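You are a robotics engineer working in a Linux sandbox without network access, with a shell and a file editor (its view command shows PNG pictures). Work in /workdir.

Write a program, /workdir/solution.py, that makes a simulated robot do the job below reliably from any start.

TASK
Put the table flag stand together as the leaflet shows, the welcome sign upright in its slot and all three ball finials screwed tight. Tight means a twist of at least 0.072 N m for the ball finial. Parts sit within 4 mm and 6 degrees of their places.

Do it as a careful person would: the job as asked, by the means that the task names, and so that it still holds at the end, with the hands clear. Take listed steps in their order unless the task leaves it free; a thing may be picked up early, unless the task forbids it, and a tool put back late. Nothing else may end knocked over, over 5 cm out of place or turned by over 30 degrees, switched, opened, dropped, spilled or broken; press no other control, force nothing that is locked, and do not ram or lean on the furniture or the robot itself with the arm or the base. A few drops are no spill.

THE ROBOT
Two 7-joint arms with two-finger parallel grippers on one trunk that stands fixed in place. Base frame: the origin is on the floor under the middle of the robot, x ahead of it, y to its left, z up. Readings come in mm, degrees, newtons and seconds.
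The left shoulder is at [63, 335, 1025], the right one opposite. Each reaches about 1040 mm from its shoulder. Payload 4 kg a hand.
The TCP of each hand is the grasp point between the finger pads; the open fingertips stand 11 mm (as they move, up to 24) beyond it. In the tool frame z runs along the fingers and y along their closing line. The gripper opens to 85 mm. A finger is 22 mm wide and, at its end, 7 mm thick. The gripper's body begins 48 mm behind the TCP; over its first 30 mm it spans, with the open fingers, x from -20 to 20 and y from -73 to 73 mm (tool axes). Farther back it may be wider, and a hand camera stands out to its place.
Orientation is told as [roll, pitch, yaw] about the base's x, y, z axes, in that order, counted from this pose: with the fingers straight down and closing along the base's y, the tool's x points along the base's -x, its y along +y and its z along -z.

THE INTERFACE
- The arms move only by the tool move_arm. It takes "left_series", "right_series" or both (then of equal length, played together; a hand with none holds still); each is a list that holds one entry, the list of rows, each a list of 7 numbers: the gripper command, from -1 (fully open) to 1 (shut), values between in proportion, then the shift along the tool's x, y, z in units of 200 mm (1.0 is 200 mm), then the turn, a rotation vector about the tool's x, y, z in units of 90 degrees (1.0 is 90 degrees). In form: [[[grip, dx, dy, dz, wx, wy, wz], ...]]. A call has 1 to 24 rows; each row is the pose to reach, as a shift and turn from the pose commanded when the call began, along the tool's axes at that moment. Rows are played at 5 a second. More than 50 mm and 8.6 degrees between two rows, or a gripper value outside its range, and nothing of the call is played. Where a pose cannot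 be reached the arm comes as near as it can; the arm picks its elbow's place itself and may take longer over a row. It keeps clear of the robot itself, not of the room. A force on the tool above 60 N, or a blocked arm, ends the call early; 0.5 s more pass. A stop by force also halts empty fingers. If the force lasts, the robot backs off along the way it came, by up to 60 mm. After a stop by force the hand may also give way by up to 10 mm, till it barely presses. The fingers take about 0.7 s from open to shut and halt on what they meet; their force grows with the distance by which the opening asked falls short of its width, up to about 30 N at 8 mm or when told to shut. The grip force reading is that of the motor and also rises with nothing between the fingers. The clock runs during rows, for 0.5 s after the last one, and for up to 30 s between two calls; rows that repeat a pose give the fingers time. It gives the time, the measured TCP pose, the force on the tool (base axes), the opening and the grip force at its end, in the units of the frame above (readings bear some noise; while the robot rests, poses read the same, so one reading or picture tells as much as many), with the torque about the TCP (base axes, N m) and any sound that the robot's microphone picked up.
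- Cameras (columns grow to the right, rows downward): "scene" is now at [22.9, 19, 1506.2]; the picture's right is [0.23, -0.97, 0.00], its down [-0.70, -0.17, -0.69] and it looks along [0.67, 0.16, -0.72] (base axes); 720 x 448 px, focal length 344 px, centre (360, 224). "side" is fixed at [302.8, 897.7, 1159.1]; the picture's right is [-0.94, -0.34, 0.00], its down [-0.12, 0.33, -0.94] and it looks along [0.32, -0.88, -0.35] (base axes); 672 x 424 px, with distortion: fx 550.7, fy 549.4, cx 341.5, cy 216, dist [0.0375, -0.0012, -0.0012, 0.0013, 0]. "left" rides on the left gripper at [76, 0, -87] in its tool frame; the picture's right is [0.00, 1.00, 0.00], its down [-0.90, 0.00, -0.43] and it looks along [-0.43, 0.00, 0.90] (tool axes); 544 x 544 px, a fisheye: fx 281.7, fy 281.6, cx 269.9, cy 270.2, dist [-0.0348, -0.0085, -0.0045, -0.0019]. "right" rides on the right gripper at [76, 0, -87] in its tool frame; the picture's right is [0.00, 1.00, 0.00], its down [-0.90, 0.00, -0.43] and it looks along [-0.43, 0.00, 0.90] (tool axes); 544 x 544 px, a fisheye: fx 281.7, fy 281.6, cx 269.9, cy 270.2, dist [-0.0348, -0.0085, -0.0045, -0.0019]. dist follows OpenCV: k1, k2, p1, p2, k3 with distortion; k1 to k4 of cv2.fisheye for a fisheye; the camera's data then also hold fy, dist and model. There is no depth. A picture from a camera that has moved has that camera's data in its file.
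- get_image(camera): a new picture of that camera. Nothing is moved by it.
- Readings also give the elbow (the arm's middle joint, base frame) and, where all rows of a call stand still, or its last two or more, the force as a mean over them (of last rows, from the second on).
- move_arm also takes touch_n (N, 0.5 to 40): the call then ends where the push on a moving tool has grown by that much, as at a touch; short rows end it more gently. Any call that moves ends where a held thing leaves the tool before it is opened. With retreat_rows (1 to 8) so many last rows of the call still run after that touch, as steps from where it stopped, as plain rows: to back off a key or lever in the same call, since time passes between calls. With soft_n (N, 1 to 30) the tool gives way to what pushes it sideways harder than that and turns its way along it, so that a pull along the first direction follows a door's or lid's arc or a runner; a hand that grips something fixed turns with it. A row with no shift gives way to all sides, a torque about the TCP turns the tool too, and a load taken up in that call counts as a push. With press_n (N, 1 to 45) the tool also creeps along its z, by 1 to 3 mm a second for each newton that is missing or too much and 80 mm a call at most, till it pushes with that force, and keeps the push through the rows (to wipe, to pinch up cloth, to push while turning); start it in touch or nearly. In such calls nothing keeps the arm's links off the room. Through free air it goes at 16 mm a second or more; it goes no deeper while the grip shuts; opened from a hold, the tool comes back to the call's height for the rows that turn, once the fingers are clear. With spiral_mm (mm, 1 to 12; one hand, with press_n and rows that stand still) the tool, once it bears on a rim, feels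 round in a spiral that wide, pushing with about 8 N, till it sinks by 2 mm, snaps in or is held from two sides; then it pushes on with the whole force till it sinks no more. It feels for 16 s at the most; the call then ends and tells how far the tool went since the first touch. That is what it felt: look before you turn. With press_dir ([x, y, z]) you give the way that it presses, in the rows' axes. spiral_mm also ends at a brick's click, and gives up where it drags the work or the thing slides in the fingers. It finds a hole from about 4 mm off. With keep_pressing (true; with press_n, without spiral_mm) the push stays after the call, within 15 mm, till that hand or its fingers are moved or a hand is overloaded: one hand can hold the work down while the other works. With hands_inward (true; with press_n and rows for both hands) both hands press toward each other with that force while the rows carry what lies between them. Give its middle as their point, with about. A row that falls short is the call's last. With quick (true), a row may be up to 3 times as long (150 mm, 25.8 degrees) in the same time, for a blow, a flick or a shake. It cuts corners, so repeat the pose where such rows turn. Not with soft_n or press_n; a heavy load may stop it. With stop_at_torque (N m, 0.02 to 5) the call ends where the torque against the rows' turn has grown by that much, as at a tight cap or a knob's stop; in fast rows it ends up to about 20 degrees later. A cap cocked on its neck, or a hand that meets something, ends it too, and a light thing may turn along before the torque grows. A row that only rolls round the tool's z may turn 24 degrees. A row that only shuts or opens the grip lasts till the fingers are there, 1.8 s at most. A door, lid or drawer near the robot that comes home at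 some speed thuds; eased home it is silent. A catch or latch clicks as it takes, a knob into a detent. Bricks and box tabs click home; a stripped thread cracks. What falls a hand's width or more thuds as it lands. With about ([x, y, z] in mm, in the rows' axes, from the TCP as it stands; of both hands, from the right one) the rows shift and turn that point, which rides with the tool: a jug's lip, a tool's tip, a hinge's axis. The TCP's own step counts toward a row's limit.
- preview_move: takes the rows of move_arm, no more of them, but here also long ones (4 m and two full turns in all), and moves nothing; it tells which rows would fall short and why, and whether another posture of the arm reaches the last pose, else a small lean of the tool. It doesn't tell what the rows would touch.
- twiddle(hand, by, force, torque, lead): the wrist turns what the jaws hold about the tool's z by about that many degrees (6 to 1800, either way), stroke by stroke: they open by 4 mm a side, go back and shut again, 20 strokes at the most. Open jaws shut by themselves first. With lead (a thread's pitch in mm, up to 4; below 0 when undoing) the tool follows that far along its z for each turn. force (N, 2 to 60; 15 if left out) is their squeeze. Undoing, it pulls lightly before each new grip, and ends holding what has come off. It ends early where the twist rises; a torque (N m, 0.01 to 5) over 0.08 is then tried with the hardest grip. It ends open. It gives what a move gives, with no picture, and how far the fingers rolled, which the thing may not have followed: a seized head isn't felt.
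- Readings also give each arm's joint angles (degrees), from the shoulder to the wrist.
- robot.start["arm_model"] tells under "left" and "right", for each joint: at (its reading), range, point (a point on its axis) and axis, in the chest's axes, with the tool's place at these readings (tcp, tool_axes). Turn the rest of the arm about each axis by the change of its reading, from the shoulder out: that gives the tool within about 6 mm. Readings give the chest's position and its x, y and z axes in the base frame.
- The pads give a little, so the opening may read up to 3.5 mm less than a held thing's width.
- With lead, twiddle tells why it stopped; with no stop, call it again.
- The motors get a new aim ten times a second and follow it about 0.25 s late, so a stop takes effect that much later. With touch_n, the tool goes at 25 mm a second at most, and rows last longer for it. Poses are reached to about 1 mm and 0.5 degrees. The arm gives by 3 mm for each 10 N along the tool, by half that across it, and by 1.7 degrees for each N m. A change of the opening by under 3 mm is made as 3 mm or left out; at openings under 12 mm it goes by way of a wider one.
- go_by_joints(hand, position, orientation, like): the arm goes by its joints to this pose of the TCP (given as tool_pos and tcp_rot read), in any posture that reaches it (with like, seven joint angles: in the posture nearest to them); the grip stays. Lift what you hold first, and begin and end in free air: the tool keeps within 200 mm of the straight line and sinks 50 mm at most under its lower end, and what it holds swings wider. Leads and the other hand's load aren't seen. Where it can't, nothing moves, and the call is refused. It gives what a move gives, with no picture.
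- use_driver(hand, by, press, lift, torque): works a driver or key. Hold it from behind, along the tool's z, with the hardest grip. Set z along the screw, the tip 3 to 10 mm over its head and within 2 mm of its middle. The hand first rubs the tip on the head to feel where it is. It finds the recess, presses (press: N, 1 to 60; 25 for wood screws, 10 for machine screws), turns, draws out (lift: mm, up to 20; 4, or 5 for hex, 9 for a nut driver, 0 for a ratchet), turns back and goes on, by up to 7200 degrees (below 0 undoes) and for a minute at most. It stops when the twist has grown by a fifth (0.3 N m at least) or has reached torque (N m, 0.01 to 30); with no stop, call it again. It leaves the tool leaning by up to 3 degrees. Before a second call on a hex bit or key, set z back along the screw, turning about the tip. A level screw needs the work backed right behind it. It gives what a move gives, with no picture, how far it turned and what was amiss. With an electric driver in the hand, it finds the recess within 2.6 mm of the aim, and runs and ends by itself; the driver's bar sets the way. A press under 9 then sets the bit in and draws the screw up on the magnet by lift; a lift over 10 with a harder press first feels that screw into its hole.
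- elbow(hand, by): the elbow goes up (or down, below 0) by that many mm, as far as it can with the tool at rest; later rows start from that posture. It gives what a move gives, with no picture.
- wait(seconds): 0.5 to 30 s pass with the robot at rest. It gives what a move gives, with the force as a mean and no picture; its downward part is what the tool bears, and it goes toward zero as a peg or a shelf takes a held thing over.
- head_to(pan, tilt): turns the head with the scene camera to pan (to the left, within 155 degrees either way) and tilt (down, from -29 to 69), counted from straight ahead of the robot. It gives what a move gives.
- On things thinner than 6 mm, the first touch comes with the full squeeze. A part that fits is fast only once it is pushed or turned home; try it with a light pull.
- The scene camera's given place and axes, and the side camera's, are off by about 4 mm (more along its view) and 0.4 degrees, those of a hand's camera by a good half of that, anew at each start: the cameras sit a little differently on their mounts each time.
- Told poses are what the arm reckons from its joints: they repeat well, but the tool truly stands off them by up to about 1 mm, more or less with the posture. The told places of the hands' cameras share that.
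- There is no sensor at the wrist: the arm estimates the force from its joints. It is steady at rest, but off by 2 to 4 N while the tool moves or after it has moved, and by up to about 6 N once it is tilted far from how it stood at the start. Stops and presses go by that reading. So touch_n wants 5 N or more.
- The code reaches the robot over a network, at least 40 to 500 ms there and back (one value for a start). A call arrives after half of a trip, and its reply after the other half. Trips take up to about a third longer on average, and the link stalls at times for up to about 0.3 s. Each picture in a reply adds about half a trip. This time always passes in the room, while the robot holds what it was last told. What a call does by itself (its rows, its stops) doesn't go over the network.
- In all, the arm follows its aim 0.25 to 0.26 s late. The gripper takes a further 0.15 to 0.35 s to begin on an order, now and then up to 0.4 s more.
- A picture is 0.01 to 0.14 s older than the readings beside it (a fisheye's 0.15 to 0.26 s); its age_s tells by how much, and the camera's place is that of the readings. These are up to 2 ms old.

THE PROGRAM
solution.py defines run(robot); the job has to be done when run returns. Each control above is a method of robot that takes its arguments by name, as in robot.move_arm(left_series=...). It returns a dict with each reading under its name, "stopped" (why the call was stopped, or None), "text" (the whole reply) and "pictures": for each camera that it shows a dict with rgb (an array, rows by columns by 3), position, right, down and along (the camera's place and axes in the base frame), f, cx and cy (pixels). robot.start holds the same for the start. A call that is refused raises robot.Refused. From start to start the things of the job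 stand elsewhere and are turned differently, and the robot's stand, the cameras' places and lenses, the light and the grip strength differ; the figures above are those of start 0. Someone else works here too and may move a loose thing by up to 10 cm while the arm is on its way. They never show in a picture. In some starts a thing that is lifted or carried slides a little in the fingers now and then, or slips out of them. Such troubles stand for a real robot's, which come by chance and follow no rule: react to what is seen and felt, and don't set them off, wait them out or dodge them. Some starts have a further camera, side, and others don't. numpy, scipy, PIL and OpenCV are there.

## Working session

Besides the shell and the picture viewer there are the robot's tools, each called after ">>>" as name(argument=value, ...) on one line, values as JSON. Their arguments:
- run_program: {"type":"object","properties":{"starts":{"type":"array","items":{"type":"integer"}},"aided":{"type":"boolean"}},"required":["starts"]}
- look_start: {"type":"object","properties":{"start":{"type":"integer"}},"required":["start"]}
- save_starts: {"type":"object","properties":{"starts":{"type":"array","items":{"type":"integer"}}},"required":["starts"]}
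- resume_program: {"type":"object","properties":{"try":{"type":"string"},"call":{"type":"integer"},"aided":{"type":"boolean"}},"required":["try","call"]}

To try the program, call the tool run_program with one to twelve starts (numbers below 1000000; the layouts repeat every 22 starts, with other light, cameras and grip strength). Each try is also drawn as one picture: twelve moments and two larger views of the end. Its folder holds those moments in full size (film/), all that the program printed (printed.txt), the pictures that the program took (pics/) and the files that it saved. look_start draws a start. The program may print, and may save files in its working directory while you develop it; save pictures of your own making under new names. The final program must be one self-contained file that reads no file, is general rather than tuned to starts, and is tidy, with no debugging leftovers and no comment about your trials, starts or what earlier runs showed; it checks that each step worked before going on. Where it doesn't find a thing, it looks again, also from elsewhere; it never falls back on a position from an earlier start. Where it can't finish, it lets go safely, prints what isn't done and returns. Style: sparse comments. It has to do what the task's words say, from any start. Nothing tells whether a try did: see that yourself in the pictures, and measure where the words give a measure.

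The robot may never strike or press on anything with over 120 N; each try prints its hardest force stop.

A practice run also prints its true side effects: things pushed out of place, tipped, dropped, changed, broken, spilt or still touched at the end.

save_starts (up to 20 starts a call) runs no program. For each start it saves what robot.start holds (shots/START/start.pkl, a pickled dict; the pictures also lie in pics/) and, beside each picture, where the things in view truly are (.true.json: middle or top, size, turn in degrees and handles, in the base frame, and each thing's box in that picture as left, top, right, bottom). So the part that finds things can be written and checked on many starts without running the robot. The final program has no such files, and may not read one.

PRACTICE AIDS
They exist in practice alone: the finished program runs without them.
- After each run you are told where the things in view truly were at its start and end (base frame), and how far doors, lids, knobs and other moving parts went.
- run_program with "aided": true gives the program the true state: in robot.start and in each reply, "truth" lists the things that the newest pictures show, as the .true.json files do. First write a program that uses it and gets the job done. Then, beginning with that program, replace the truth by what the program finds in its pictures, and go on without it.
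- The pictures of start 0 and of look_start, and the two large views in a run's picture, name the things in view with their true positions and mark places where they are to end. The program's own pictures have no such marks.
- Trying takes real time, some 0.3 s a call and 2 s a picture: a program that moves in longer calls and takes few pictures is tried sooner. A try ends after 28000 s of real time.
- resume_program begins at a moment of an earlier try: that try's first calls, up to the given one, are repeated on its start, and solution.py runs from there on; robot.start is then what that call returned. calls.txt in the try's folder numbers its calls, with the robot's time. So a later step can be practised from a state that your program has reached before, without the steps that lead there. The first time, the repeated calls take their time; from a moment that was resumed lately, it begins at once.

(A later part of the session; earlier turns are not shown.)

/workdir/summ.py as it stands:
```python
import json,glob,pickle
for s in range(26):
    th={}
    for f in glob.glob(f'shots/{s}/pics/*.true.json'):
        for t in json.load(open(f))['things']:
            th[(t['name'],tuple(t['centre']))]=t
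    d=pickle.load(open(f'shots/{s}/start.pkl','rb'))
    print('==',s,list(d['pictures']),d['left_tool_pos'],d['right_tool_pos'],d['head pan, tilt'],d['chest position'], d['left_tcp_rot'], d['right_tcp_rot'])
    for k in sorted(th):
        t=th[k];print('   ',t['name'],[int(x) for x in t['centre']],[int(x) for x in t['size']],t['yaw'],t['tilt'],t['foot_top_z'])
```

View /tmp/m0.png

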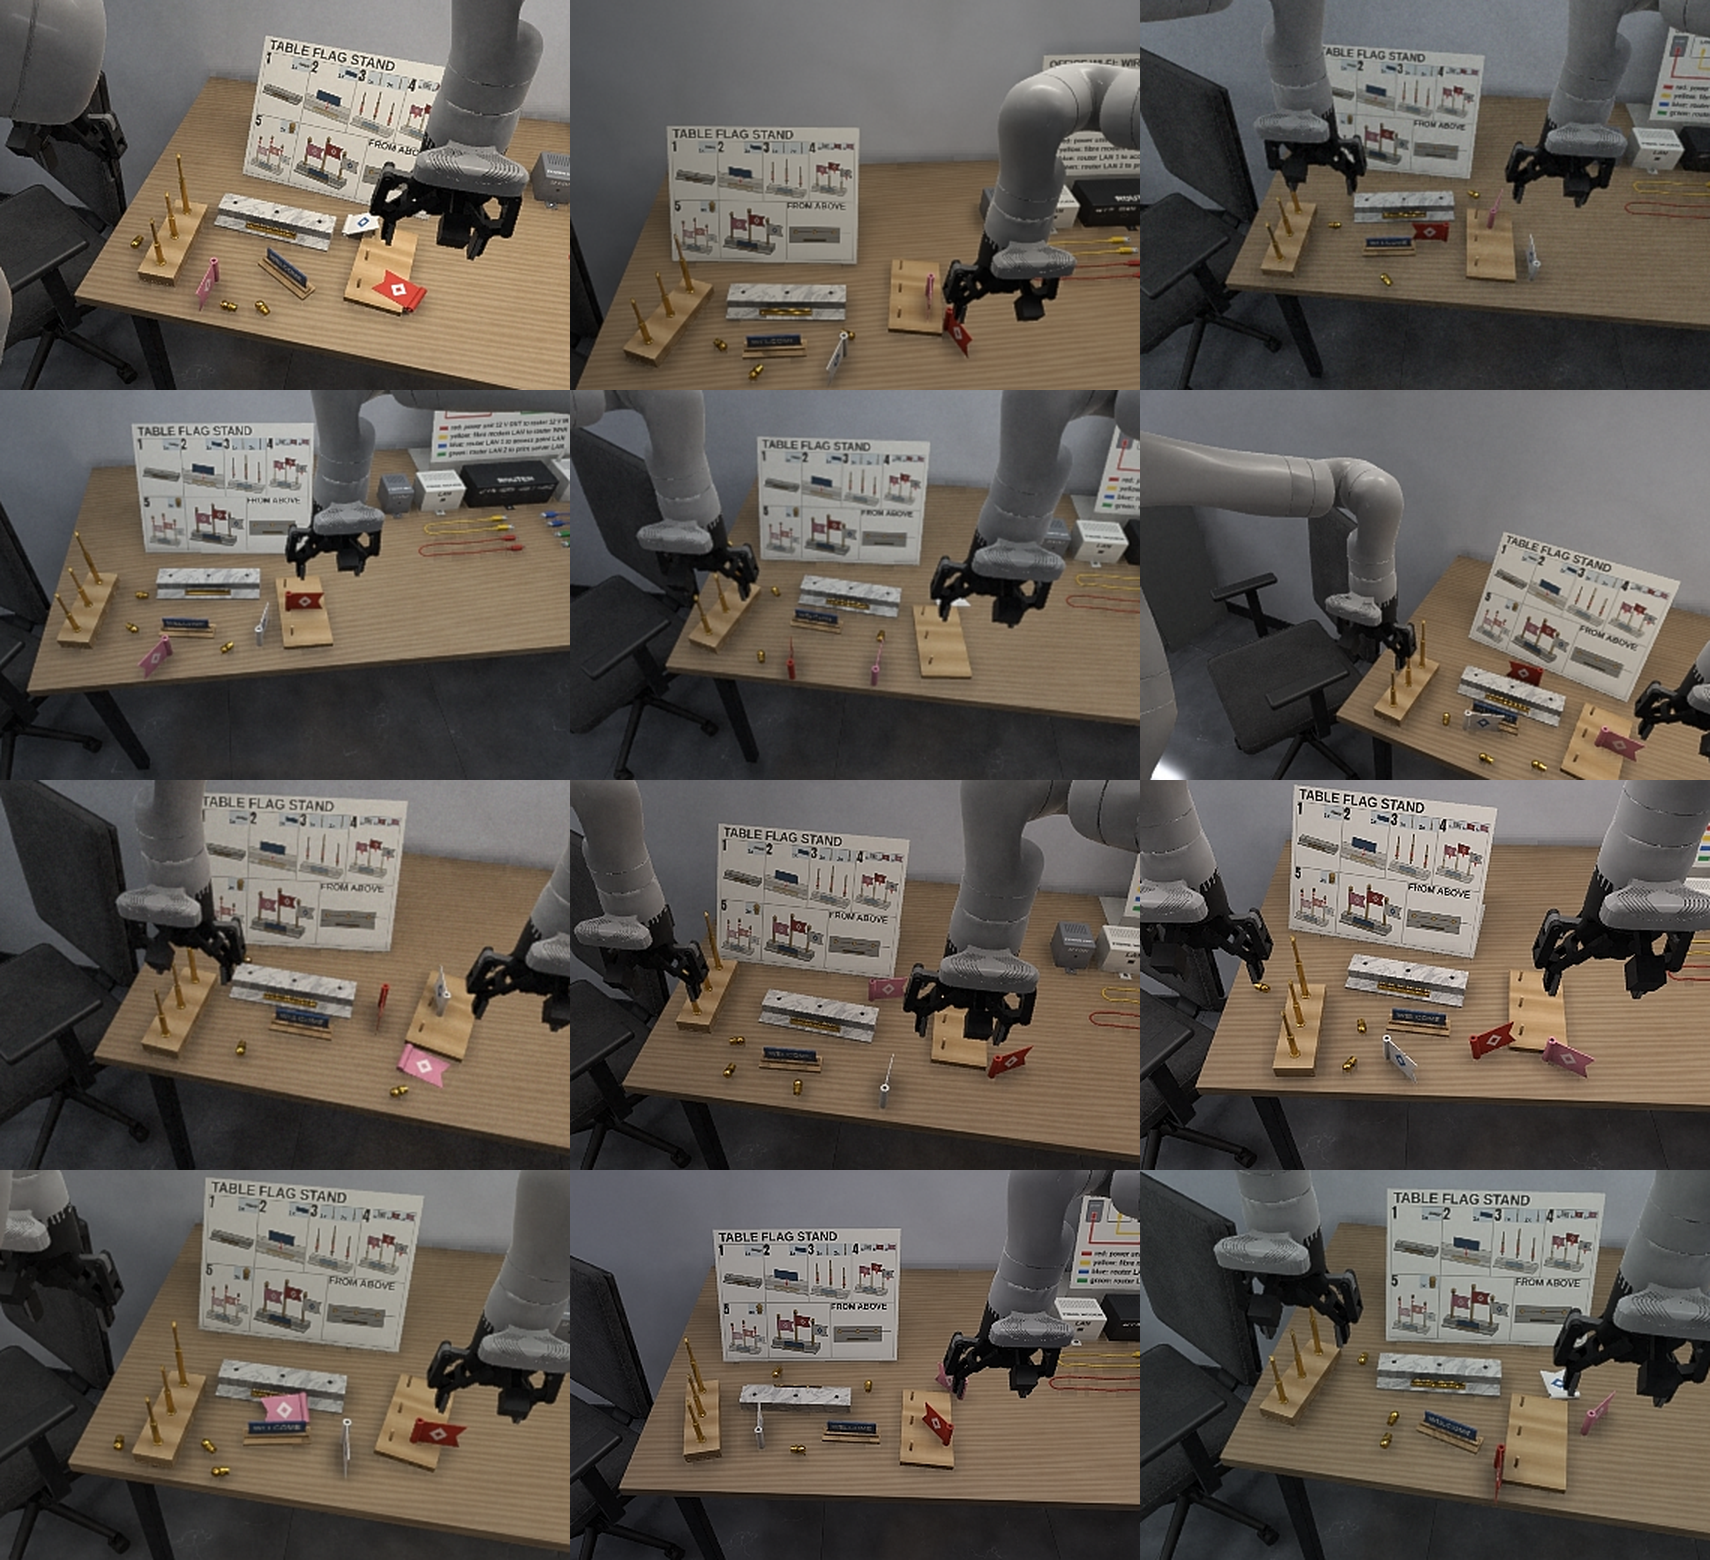

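View /tmp/a.png

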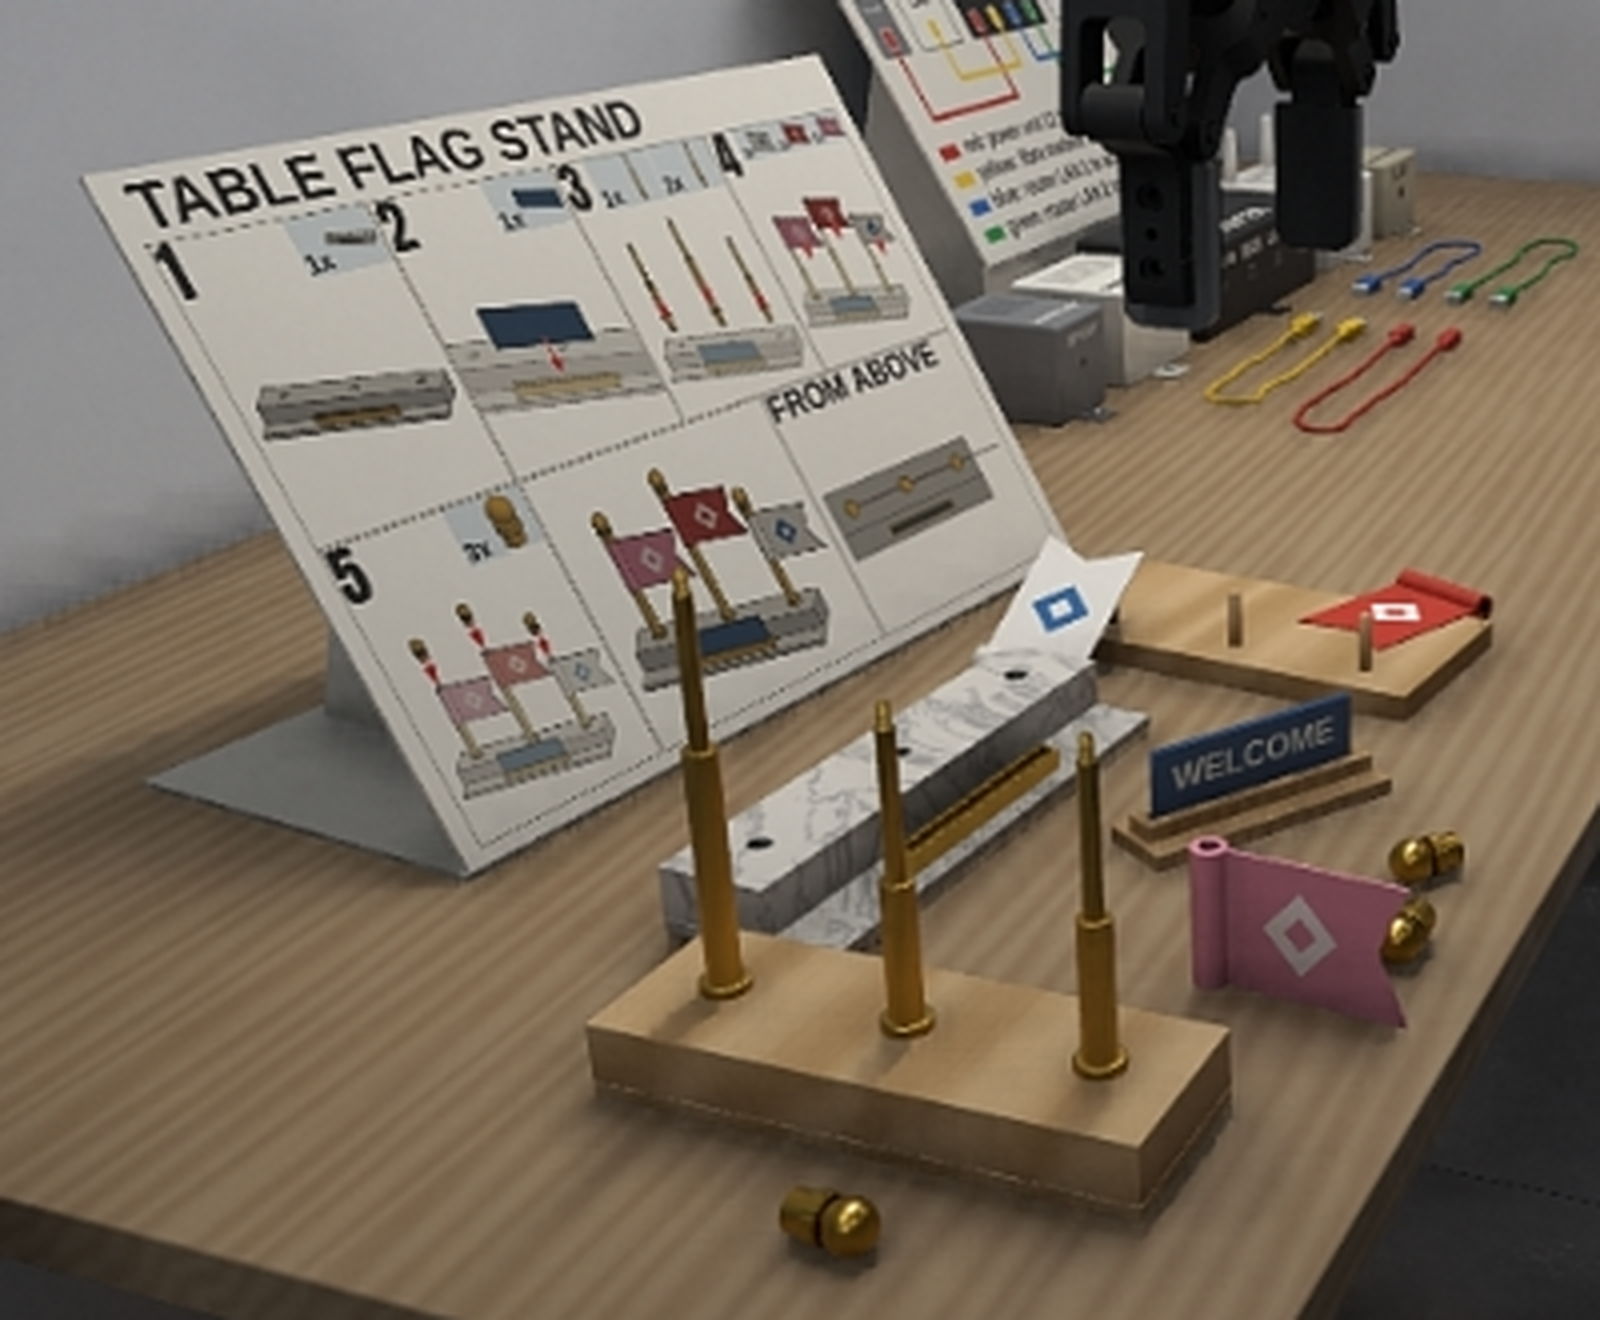

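```bash
cd /workdir; python3 summ.py | tail -n +222
```

```text
== 15 ['scene', 'right', 'left', 'side'] [289.7, 590.9, 1066.7] [446.6, -109.7, 1091.8] [17.2, 50.1] [-0.0, -0.0, 1024.6] [0.0, 0.0, 0.0] [0.0, 0.0, 0.0]
    ball finial [508, 17, 749] [18, 18, 30] 74.0 88 [739.0, 758.0]
    ball finial [539, 291, 749] [18, 18, 30] -123.0 88 [739.0, 758.0]
    ball finial [589, 354, 749] [18, 18, 30] 16.0 88 [739.0, 758.0]
    flag holder [659, -93, 761] [105, 200, 42] -76.0 0 [740.0, 782.0]
    flag stand base [745, 138, 755] [240, 75, 30] -84.0 0 [740.0, 770.0]
    pink flag [776, -30, 753] [85, 14, 55] 140.0 90 [739.0, 767.0]
    red flag [570, -20, 744] [85, 14, 55] -148.0 90 [734.0, 755.0]
    short mast [670, 412, 816] [18, 18, 137] 1.0 0 [747.0, 884.0]
    short mast [740, 413, 816] [18, 18, 137] 1.0 0 [747.0, 884.0]
    sign holder [605, 111, 748] [120, 36, 16] -58.0 0 [740.0, 756.0]
    tall mast [810, 414, 833] [18, 18, 172] 1.0 0 [747.0, 919.0]
    welcome sign [605, 111, 766] [100, 4, 36] -58.0 0 [748.0, 784.0]
    white flag [748, -177, 744] [85, 14, 55] -22.0 90 [734.0, 755.0]
== 16 ['scene', 'right', 'left', 'side'] [518.3, 162.4, 1016.8] [511.3, -184.3, 1011.2] [0.2, 50.4] [0.0, 0.1, 1024.8] [-0.1, 0.0, 0.1] [0.0, 0.0, 0.0]
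    ball finial [539, -48, 749] [18, 18, 30] -161.0 88 [739.0, 758.0]
    ball finial [620, 137, 749] [18, 18, 30] -68.0 88 [739.0, 758.0]
    ball finial [786, -11, 749] [18, 18, 30] 165.0 88 [739.0, 758.0]
    flag holder [630, -235, 761] [105, 200, 42] -112.0 0 [740.0, 782.0]
    flag stand base [707, 31, 755] [240, 75, 30] -89.0 0 [740.0, 770.0]
    mast holder [632, 244, 754] [70, 200, 28] -104.0 0 [740.0, 768.0]
    pink flag [799, -126, 767] [85, 14, 55] 98.0 0 [740.0, 795.0]
    red flag [513, 64, 767] [85, 14, 55] 100.0 0 [740.0, 795.0]
    short mast [564, 261, 816] [18, 18, 137] -14.0 0 [747.0, 884.0]
    short mast [632, 244, 816] [18, 18, 137] -14.0 0 [747.0, 884.0]
    sign holder [615, 4, 748] [120, 36, 16] -91.0 0 [740.0, 756.0]
    tall mast [700, 227, 833] [18, 18, 172] -14.0 0 [747.0, 919.0]
    welcome sign [615, 4, 766] [100, 4, 36] -91.0 0 [748.0, 784.0]
    white flag [578, -119, 751] [85, 14, 55] -134.0 90 [739.0, 763.0]
== 17 ['scene', 'right', 'left', 'side'] [498.7, 217.0, 1035.3] [442.9, -122.8, 1038.9] [12.8, 42.9] [-0.0, 0.2, 1025.0] [0.0, -0.1, 0.0] [0.0, 0.0, 0.0]
    ball finial [523, 221, 749] [18, 18, 30] 88.0 88 [739.0, 758.0]
    ball finial [804, 136, 749] [18, 18, 30] 15.0 88 [739.0, 758.0]
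    ball finial [810, 30, 749] [18, 18, 30] -153.0 88 [739.0, 758.0]
    flag holder [675, -119, 761] [105, 200, 42] -96.0 0 [740.0, 782.0]
    flag stand base [720, 113, 755] [240, 75, 30] -85.0 0 [740.0, 770.0]
    mast holder [665, 345, 754] [70, 200, 28] -58.0 0 [740.0, 768.0]
    pink flag [559, 111, 767] [85, 14, 55] 34.0 0 [740.0, 795.0]
    red flag [695, -224, 744] [85, 14, 55] -118.0 90 [734.0, 755.0]
    short mast [605, 308, 816] [18, 18, 137] 32.0 0 [747.0, 884.0]
    short mast [665, 345, 816] [18, 18, 137] 32.0 0 [747.0, 884.0]
    sign holder [635, 92, 748] [120, 36, 16] -92.0 0 [740.0, 756.0]
    tall mast [724, 383, 833] [18, 18, 172] 32.0 0 [747.0, 919.0]
    welcome sign [635, 92, 766] [100, 4, 36] -92.0 0 [748.0, 784.0]
    white flag [754, -145, 781] [85, 14, 55] 31.0 0 [754.0, 809.0]
== 18 ['scene', 'right', 'left', 'side'] [499.0, 214.7, 1023.9] [447.4, -106.9, 1075.0] [-3.5, 59.3] [0.0, -0.2, 1024.7] [0.0, 0.1, 0.0] [0.0, 0.0, 0.0]
    ball finial [578, 131, 749] [18, 18, 30] 86.0 88 [739.0, 758.0]
    ball finial [635, 454, 749] [18, 18, 30] -124.0 88 [739.0, 758.0]
    ball finial [651, 103, 749] [18, 18, 30] -156.0 88 [739.0, 758.0]
    flag holder [684, -94, 761] [105, 200, 42] -72.0 0 [740.0, 782.0]
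    flag stand base [747, 163, 755] [240, 75, 30] -91.0 0 [740.0, 770.0]
    mast holder [633, 366, 754] [70, 200, 28] -89.0 0 [740.0, 768.0]
    pink flag [660, -94, 781] [85, 14, 55] 54.0 0 [754.0, 809.0]
    red flag [526, -1, 767] [85, 14, 55] 66.0 0 [740.0, 795.0]
    short mast [563, 365, 816] [18, 18, 137] 1.0 0 [747.0, 884.0]
    short mast [633, 366, 816] [18, 18, 137] 1.0 0 [747.0, 884.0]
    sign holder [649, 242, 748] [120, 36, 16] -70.0 0 [740.0, 756.0]
    tall mast [703, 367, 833] [18, 18, 172] 1.0 0 [747.0, 919.0]
    welcome sign [649, 242, 766] [100, 4, 36] -70.0 0 [748.0, 784.0]
    white flag [815, -56, 744] [85, 14, 55] -80.0 90 [734.0, 755.0]
== 19 ['scene', 'right', 'left', 'side'] [489.7, 379.2, 1015.2] [372.8, -51.8, 1069.9] [10.2, 47.1] [0.0, 0.1, 1024.9] [0.0, 0.0, 0.0] [0.0, 0.0, 0.0]
    ball finial [553, 327, 749] [18, 18, 30] -130.0 88 [739.0, 758.0]
    ball finial [623, 378, 749] [18, 18, 30] 146.0 88 [739.0, 758.0]
    ball finial [677, 375, 749] [18, 18, 30] -152.0 88 [739.0, 758.0]
    flag holder [656, -8, 761] [105, 200, 42] -90.0 0 [740.0, 782.0]
    flag stand base [728, 206, 755] [240, 75, 30] 99.0 0 [740.0, 770.0]
    mast holder [717, 468, 754] [70, 200, 28] -104.0 0 [740.0, 768.0]
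    pink flag [524, 86, 767] [85, 14, 55] -81.0 0 [740.0, 795.0]
    red flag [789, -4, 751] [85, 14, 55] -168.0 90 [739.0, 763.0]
    short mast [649, 484, 816] [18, 18, 137] -14.0 0 [747.0, 884.0]
    short mast [717, 468, 816] [18, 18, 137] -14.0 0 [747.0, 884.0]
    sign holder [604, 218, 748] [120, 36, 16] -64.0 0 [740.0, 756.0]
    tall mast [785, 451, 833] [18, 18, 172] -14.0 0 [747.0, 919.0]
    welcome sign [604, 218, 766] [100, 4, 36] -64.0 0 [748.0, 784.0]
    white flag [692, -94, 767] [85, 14, 55] 12.0 0 [740.0, 795.0]
== 20 ['scene', 'right', 'left', 'side'] [499.8, 212.1, 1026.8] [522.4, -148.1, 1014.5] [2.9, 48.0] [-0.0, 0.0, 1024.8] [0.1, 0.1, -0.1] [0.2, 0.0, 0.1]
    ball finial [564, 218, 749] [18, 18, 30] -93.0 88 [739.0, 758.0]
    ball finial [582, -81, 749] [18, 18, 30] -30.0 88 [739.0, 758.0]
    ball finial [743, 215, 749] [18, 18, 30] -178.0 88 [739.0, 758.0]
    flag holder [655, -162, 761] [105, 200, 42] -90.0 0 [740.0, 782.0]
    flag stand base [719, 47, 755] [240, 75, 30] -96.0 0 [740.0, 770.0]
    mast holder [652, 297, 754] [70, 200, 28] -84.0 0 [740.0, 768.0]
    pink flag [508, 114, 767] [85, 14, 55] 81.0 0 [740.0, 795.0]
    red flag [684, -242, 767] [85, 14, 55] -17.0 0 [740.0, 795.0]
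    short mast [583, 290, 816] [18, 18, 137] 6.0 0 [747.0, 884.0]
    short mast [652, 297, 816] [18, 18, 137] 6.0 0 [747.0, 884.0]
    sign holder [602, 19, 748] [120, 36, 16] -98.0 0 [740.0, 756.0]
    tall mast [722, 304, 833] [18, 18, 172] 6.0 0 [747.0, 919.0]
    welcome sign [602, 19, 766] [100, 4, 36] -98.0 0 [748.0, 784.0]
    white flag [628, 170, 767] [85, 14, 55] 71.0 0 [740.0, 795.0]
== 21 ['scene', 'right', 'left', 'side'] [515.5, 172.0, 1019.6] [496.7, -220.7, 995.2] [4.8, 48.8] [0.0, 0.1, 1024.8] [0.0, 0.0, 0.0] [0.0, 0.0, -0.1]
    ball finial [531, 46, 749] [18, 18, 30] -132.0 88 [739.0, 758.0]
    ball finial [681, 372, 749] [18, 18, 30] -142.0 88 [739.0, 758.0]
    ball finial [793, 257, 749] [18, 18, 30] 148.0 88 [739.0, 758.0]
    flag holder [655, -112, 761] [105, 200, 42] -90.0 0 [740.0, 782.0]
    flag stand base [733, 84, 755] [240, 75, 30] 86.0 0 [740.0, 770.0]
    mast holder [641, 292, 754] [70, 200, 28] -91.0 0 [740.0, 768.0]
    pink flag [745, -206, 767] [85, 14, 55] -36.0 0 [740.0, 795.0]
    red flag [602, -172, 754] [85, 14, 55] 82.0 91 [739.0, 768.0]
    short mast [571, 294, 816] [18, 18, 137] -1.0 0 [747.0, 884.0]
    short mast [641, 292, 816] [18, 18, 137] -1.0 0 [747.0, 884.0]
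    sign holder [623, 169, 748] [120, 36, 16] -87.0 0 [740.0, 756.0]
    tall mast [711, 290, 833] [18, 18, 172] -1.0 0 [747.0, 919.0]
    welcome sign [623, 169, 766] [100, 4, 36] -87.0 0 [748.0, 784.0]
    white flag [630, -155, 760] [85, 14, 55] 108.0 83 [745.0, 776.0]
== 22 ['scene', 'right', 'left', 'side'] [473.0, 268.4, 1026.9] [440.3, -132.9, 1087.1] [8.3, 48.2] [0.0, -0.2, 1024.8] [0.0, 0.0, 0.1] [0.0, -0.2, -0.1]
    ball finial [532, 214, 749] [18, 18, 30] -94.0 88 [739.0, 758.0]
    ball finial [544, 155, 749] [18, 18, 30] -127.0 88 [739.0, 758.0]
    ball finial [636, 435, 749] [18, 18, 30] -5.0 88 [739.0, 758.0]
    flag holder [694, -45, 761] [105, 200, 42] -96.0 0 [740.0, 782.0]
    flag stand base [752, 181, 755] [240, 75, 30] -94.0 0 [740.0, 770.0]
    mast holder [655, 360, 754] [70, 200, 28] -90.0 0 [740.0, 768.0]
    pink flag [557, 260, 767] [85, 14, 55] 175.0 0 [740.0, 795.0]
    red flag [637, -78, 755] [85, 14, 55] 66.0 90 [748.0, 762.0]
    short mast [585, 360, 816] [18, 18, 137] 0.0 0 [747.0, 884.0]
    short mast [655, 360, 816] [18, 18, 137] 0.0 0 [747.0, 884.0]
    sign holder [628, 130, 748] [120, 36, 16] -122.0 0 [740.0, 756.0]
    tall mast [725, 360, 833] [18, 18, 172] 0.0 0 [747.0, 919.0]
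    welcome sign [628, 130, 766] [100, 4, 36] -122.0 0 [748.0, 784.0]
    white flag [782, 5, 767] [85, 14, 55] -96.0 90 [737.0, 796.0]
== 23 ['scene', 'right', 'left', 'side'] [513.5, 178.2, 1024.3] [483.2, -249.2, 1021.2] [2.3, 47.2] [0.1, 0.0, 1024.7] [0.0, 0.0, 0.0] [0.0, 0.0, -0.1]
    ball finial [576, 132, 749] [18, 18, 30] -37.0 88 [739.0, 758.0]
    ball finial [641, 203, 749] [18, 18, 30] 46.0 88 [739.0, 758.0]
    ball finial [654, -40, 749] [18, 18, 30] 133.0 88 [738.0, 759.0]
    flag holder [754, -187, 761] [105, 200, 42] -99.0 0 [740.0, 782.0]
    flag stand base [738, 81, 755] [240, 75, 30] -94.0 0 [740.0, 770.0]
    mast holder [705, 308, 754] [70, 200, 28] -113.0 0 [740.0, 768.0]
    pink flag [713, -205, 781] [85, 14, 55] 168.0 0 [754.0, 809.0]
    red flag [635, -247, 767] [85, 14, 55] -160.0 0 [740.0, 795.0]
    short mast [641, 335, 816] [18, 18, 137] -23.0 0 [747.0, 884.0]
    short mast [705, 308, 816] [18, 18, 137] -23.0 0 [747.0, 884.0]
    sign holder [630, 100, 748] [120, 36, 16] -90.0 0 [740.0, 756.0]
    tall mast [770, 281, 833] [18, 18, 172] -23.0 0 [747.0, 919.0]
    welcome sign [630, 100, 766] [100, 4, 36] -90.0 0 [748.0, 784.0]
    white flag [584, -15, 767] [85, 14, 55] 155.0 0 [740.0, 795.0]
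== 24 ['scene', 'right', 'left', 'side'] [487.6, 240.2, 1020.5] [516.5, -167.2, 1038.0] [6.8, 47.9] [-0.0, 0.2, 1024.8] [0.0, -0.1, 0.0] [0.0, 0.1, 0.1]
    ball finial [533, 108, 749] [18, 18, 30] 148.0 88 [738.0, 759.0]
    ball finial [674, 249, 749] [18, 18, 30] 93.0 88 [739.0, 758.0]
    ball finial [810, -78, 749] [18, 18, 30] 57.0 88 [739.0, 758.0]
    flag holder [655, -113, 761] [105, 200, 42] -90.0 0 [740.0, 782.0]
    flag stand base [742, 93, 755] [240, 75, 30] -82.0 0 [740.0, 770.0]
    mast holder [621, 339, 754] [70, 200, 28] -90.0 0 [740.0, 768.0]
    pink flag [734, -124, 781] [85, 14, 55] -19.0 0 [754.0, 809.0]
    red flag [659, 25, 767] [85, 14, 55] 94.0 0 [740.0, 795.0]
    short mast [551, 339, 816] [18, 18, 137] 0.0 0 [747.0, 884.0]
    short mast [621, 339, 816] [18, 18, 137] 0.0 0 [747.0, 884.0]
    sign holder [617, 114, 748] [120, 36, 16] -83.0 0 [740.0, 756.0]
    tall mast [691, 338, 833] [18, 18, 172] 0.0 0 [747.0, 919.0]
    welcome sign [617, 114, 766] [100, 4, 36] -83.0 0 [748.0, 784.0]
    white flag [606, -198, 767] [85, 14, 55] 4.0 0 [740.0, 795.0]
== 25 ['scene', 'right', 'left', 'side'] [365.4, 692.1, 991.1] [434.5, -149.6, 1065.5] [4.8, 49.4] [0.1, 0.0, 1024.9] [0.0, 0.0, 0.0] [0.0, 0.0, 0.0]
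    ball finial [553, 47, 749] [18, 18, 30] -53.0 88 [739.0, 758.0]
    ball finial [627, 251, 749] [18, 18, 30] 50.0 88 [739.0, 758.0]
    ball finial [723, 241, 749] [18, 18, 30] -98.0 88 [739.0, 758.0]
    flag holder [641, -127, 761] [105, 200, 42] -90.0 0 [740.0, 782.0]
    flag stand base [737, 83, 755] [240, 75, 30] -96.0 0 [740.0, 770.0]
    pink flag [530, 190, 767] [85, 14, 55] 142.0 0 [740.0, 795.0]
    red flag [638, -129, 781] [85, 14, 55] -95.0 0 [754.0, 809.0]
    short mast [620, 363, 816] [18, 18, 137] -10.0 0 [747.0, 884.0]
    short mast [689, 350, 816] [18, 18, 137] -10.0 0 [747.0, 884.0]
    tall mast [758, 338, 833] [18, 18, 172] -10.0 0 [747.0, 919.0]
    welcome sign [612, 131, 766] [100, 4, 36] -98.0 0 [748.0, 784.0]
    white flag [595, -35, 767] [85, 14, 55] -20.0 0 [740.0, 795.0]
```

View /tmp/m1.png

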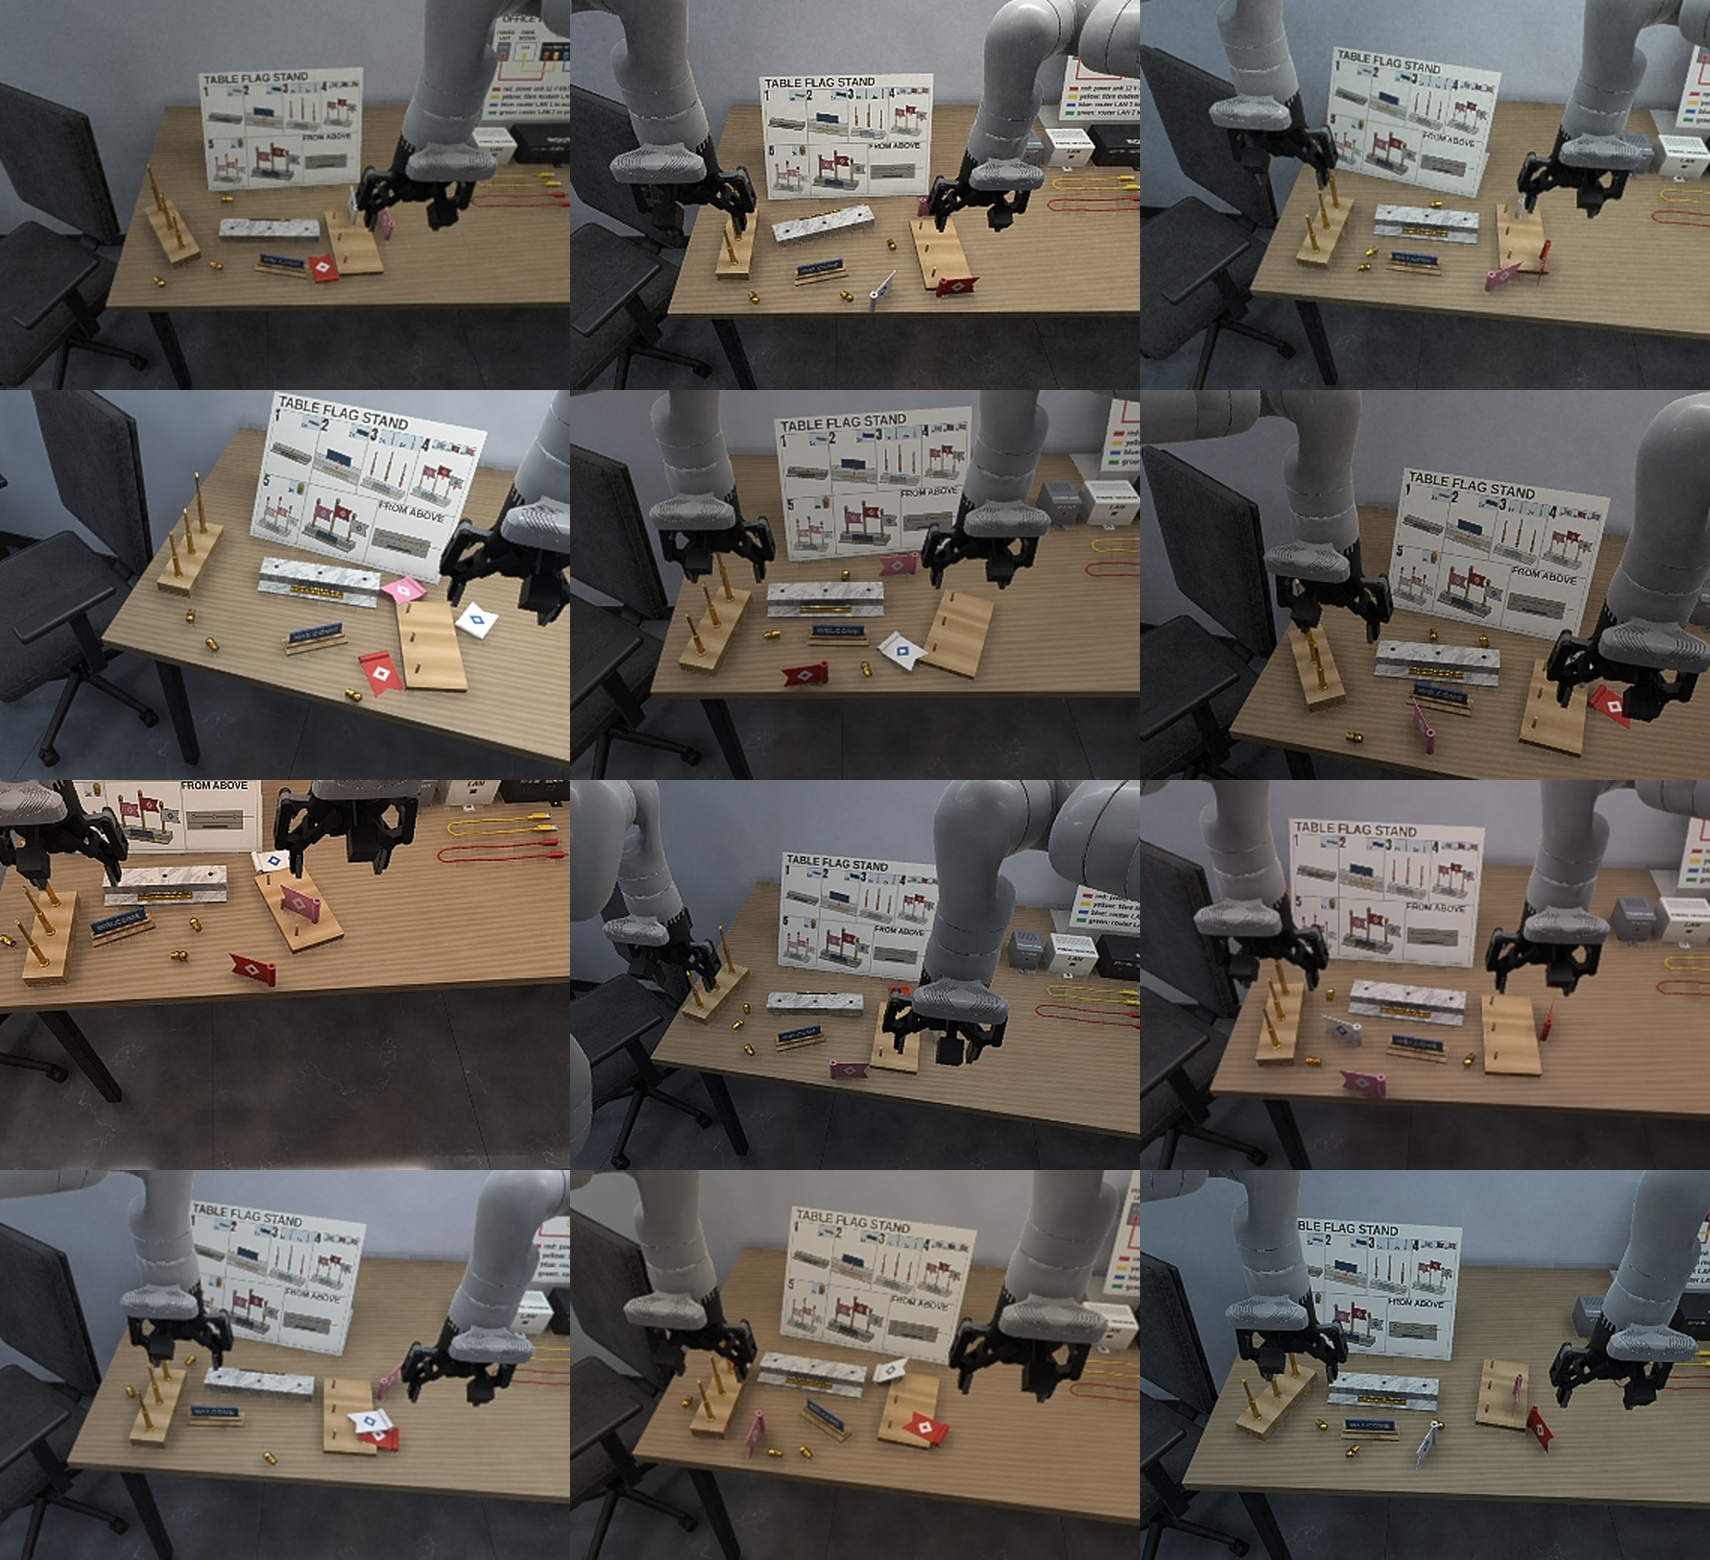

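```bash
cd /workdir; mkdir -p dev; cat > dev/base0.py <<'E'
import numpy as np, pickle, time
from scipy.spatial.transform import Rotation as Rot
R0=np.diag([-1.,1,-1])
def rpy2R(r): return Rot.from_euler('xyz',r,degrees=True).as_matrix()@R0
def R2rpy(R): return Rot.from_matrix(R@R0).as_euler('xyz',degrees=True)
class B:
    def __init__(s,robot):
        s.r=robot; s.last=robot.start; s.g={'left':-1,'right':-1}; s.n=0
    def pose(s,h): return np.array(s.last[h+'_tool_pos'],float),rpy2R(s.last[h+'_tcp_rot'])
    def call(s,name,show=False,**k):
        t=time.time()
        r=getattr(s.r,name)(**k)
        if 'left_tool_pos' in r: s.last=r
        if show: print(name,'->',list(r.keys()),list(r.get('pictures',{})),r['text'])
        elif r.get('stopped'): print(name,'STOP',r['stopped'])
        return r
    def go(s,h,p,R=None,g=None,step=40,astep=8,show=False,**k):
        p=np.array(p,float)
        if g is not None: s.g[h]=g
        while True:
            p0,Ra=s.pose(h)
            if R is None: R=Ra
            d=Ra.T@(p-p0); w=Rot.from_matrix(Ra.T@R).as_rotvec(degrees=True)
            n=max(1,int(np.ceil(max(np.linalg.norm(d)/step,np.linalg.norm(w)/astep))))
            rows=[[s.g[h],*(d*i/n/200),*(w*i/n/90)] for i in range(1,min(n,24)+1)]
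            r=s.call('move_arm',show=show,**{h+'_series':[[[float(x) for x in q] for q in rows]]},**k)
            if n<=24 or r['stopped']: return r
    def snap(s,cam,name=None):
        r=s.call('get_image',camera=cam)
        p=r['pictures'][cam]
        d=dict(p); d['state']={k:v for k,v in s.last.items() if k not in('pictures','text')}; d['truth']=r.get('truth')
        pickle.dump(d,open(f'snap_{s.n:03d}_{name or cam}.pkl','wb')); s.n+=1
        return p
def cam_at(target,dist,az,el):
    # tool pose whose camera looks at target from elevation el, heading az
    R=rpy2R([0,-(90-el-25.5),az])
    al=R@np.array([-.43,0,.903])
    c=np.array(target,float)-dist*al
    return c-R@np.array([76,0,-87.]),R
E
cat dev/base0.py > solution.py; cat >> solution.py <<'E'
def run(robot):
    b=B(robot)
    print(dir(robot))
    print(robot.start.get('truth'))
    b.go('right',[455,-250,1076],show=True)
    b.go('left',[509,500,1080])
    r=b.call('get_image',show=True,camera='scene')
    b.call('wait',show=True,seconds=0.5)
    b.call('preview_move',show=True,right_series=[[[-1,-3,0,0,0,0,0]]])
    b.go('right',[600,130,1100])
    b.go('right',[790,130,960],rpy2R([0,-30,0])); b.snap('right','leaf')
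    b.go('right',[830,230,930],rpy2R([0,-30,0])); b.snap('right','leaf')
    b.go('right',[830,130,930],rpy2R([0,-30,0])); b.snap('right','leaf')
    b.go('right',[820,130,860],rpy2R([0,-30,0])); b.snap('right','leaf')
    b.go('right',[740,181,860],rpy2R([0,0,0])); b.snap('right','base')
    b.go('right',[765,181,800],rpy2R([0,0,0])); b.snap('right','base')
    b.go('right',[628,130,830],rpy2R([0,0,0])); b.snap('right','sign')
    b.go('right',[637,-78,830],rpy2R([0,0,0])); b.snap('right','red')
    b.go('right',[660,-78,805],rpy2R([0,0,0])); b.snap('right','red')
    b.go('right',[660,-78,860],rpy2R([0,0,0]))
    b.go('right',[782,5,840],rpy2R([0,0,0])); b.snap('right','white')
    b.go('right',[550,155,840],rpy2R([0,0,0]))
    b.go('right',[550,155,780],rpy2R([0,0,0])); b.snap('right','fin')
    b.go('right',[550,155,860],rpy2R([0,0,0]))
    b.go('right',[630,256,840],rpy2R([0,0,0])); b.snap('right','pink')
    b.go('right',[455,-250,1076])
    b.go('left',[585,360,960],rpy2R([0,0,0]))
    b.go('left',[590,360,890],rpy2R([0,0,0])); b.snap('left','mast')
    b.go('left',[590,360,860],rpy2R([0,0,0])); b.snap('left','mast')
    b.go('left',[590,360,960],rpy2R([0,0,0]))
E
```

```text
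(no output)
```

>>> run_program(starts=[0], aided=true)

```text
start 0: the program ran to its end; ended at 49 s after 40 calls; force stops 0; side effects: none; picture: runs/003_start0/film.png
truly, at the start (base frame, mm): flag stand base middle [752.0, 181.0, 755.0], turned -94.0 degrees; short mast middle [585.0, 360.0, 816.0], turned 0.0 degrees; pink flag middle [557.0, 260.0, 767.0], turned 175.0 degrees; tall mast middle [725.0, 360.0, 833.0], turned 0.0 degrees; red flag middle [637.0, -78.0, 755.0], turned 66.0 degrees; short mast middle [655.0, 360.0, 816.0], turned 0.0 degrees; white flag middle [782.0, 5.0, 767.0], turned -96.0 degrees; welcome sign middle [628.0, 130.0, 766.0], turned -122.0 degrees; ball finial middle [532.0, 214.0, 749.0], turned -94.0 degrees; ball finial middle [636.0, 435.0, 749.0], turned -5.0 degrees; ball finial middle [544.0, 155.0, 749.0], turned -127.0 degrees; mast holder middle [655.0, 360.0, 754.0], turned -90.0 degrees; flag holder middle [694.0, -45.0, 761.0], turned -96.0 degrees; sign holder middle [628.0, 130.0, 748.0], turned -122.0 degrees
truly, at the end (base frame, mm): flag stand base middle [752.0, 181.0, 755.0], turned -94.0 degrees; short mast middle [585.0, 360.0, 816.0], turned 0.0 degrees; pink flag middle [557.0, 260.0, 767.0], turned 175.0 degrees; tall mast middle [725.0, 360.0, 833.0], turned 0.0 degrees; red flag middle [637.0, -78.0, 755.0], turned 66.0 degrees; short mast middle [655.0, 360.0, 816.0], turned 0.0 degrees; white flag middle [782.0, 5.0, 767.0], turned -96.0 degrees; welcome sign middle [628.0, 130.0, 766.0], turned -122.0 degrees; ball finial middle [532.0, 214.0, 749.0], turned -94.0 degrees; ball finial middle [636.0, 435.0, 749.0], turned -5.0 degrees; ball finial middle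 [544.0, 155.0, 749.0], turned -127.0 degrees; mast holder middle [655.0, 360.0, 754.0], turned -90.0 degrees; sign holder middle [628.0, 130.0, 748.0], turned -122.0 degrees
_force', 'right_joint angles', 'right_elbow', "right joints allow a turn about the tool's z of", 'chest position', 'chest axes', 'head pan, tilt', 'truth', 'pictures'] [] clock: 1.6
left_tool_pos: [509.7, 405.1, 1048.7]
left_tcp_rot: [0.0, 0.0, 0.0]
left_wrist_force: [-1.2, 1.3, -0.6]
left_torque: [-0.24, -0.25, 0.04]
left_opening: 85.1
left_finger_force: 0.1
left_joint angles: [30.8, 30.5, 67.8, 82.2, -28.1, 85.8, -144.0]
left_elbow: [253.0, 226.0, 1383.9]
right_tool_pos: [454.5, -250.1, 1076.3]
right_tcp_rot: [0.2, -0.1, 0.0]
right_wrist_force: [-0.2, -1.3, 0.4]
right_torque: [0.34, -0.1, 0.14]
right_opening: 85.1
right_finger_force: 0.1
right_joint angles: [2.0, 13.1, -11.8, 86.2, 2.5, 80.8, 166.2]
right_elbow: [153.9, -332.1, 1435.0]
right joints allow a turn about the tool's z of: [360.0, -10.0]
chest position: [-0.0, -0.0, 1025.0]
chest axes: [[1.0, 0.0, 0.0], [0.0, 1.0, 0.0], [0.0, 0.0, 1.0]]
head pan, tilt: [13.5, 46.3]
get_image -> ['stopped', 'text', 'taken', 'truth', 'pictures'] ['scene'] taken
wait -> ['stopped', 'text', 'clock', 'left_tool_pos', 'left_tcp_rot', 'left_wrist_force', 'left_mean force', 'left_torque', 'left_opening', 'left_finger_force', 'left_joint angles', 'left_elbow', 'right_tool_pos', 'right_tcp_rot', 'right_wrist_force', 'right_mean force', 'right_torque', 'right_opening', 'right_finger_force', 'right_joint angles', 'right_elbow', 'chest position', 'chest axes', 'head pan, tilt', 'truth', 'pictures'] [] clock: 4.1
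left_tool_pos: [509.1, 499.7, 1080.2]
left_tcp_rot: [0.0, 0.0, 0.0]
left_wrist_force: [-1.1, 0.5, 2.6]
left_mean force: [-1.09, 0.36, 2.65]
left_torque: [-0.14, -0.32, -0.02]
left_opening: 85.1
left_finger_force: 0.1
left_joint angles: [14.7, 32.2, 65.2, 72.2, -28.9, 92.7, -134.8]
left_elbow: [283.8, 281.0, 1377.9]
right_tool_pos: [455.0, -250.1, 1075.7]
right_tcp_rot: [0.0, 0.0, 0.0]
right_wrist_force: [0.1, -1.5, 0.2]
right_mean force: [0.22, -1.43, 0.18]
right_torque: [0.4, -0.06, 0.1]
right_opening: 85.1
right_finger_force: 0.1
right_joint angles: [2.1, 13.3, -11.7, 86.1, 2.7, 80.9, 166.0]
right_elbow: [155.0, -332.0, 1435.0]
chest position: [-0.0, -0.0, 1025.0]
chest axes: [[1.0, 0.0, 0.0], [0.0, 1.0, 0.0], [0.0, 0.0, 1.0]]
head pan, tilt: [13.5, 46.3]
preview_move -> ['stopped', 'text', 'right hand would fall short', 'truth', 'pictures'] [] right hand would fall short: row 1 (row 1: joint 6 at its end (1 is at the shoulder); short by 360.0 mm and 0.0 degrees; no clear posture reaches the last pose from here)
```

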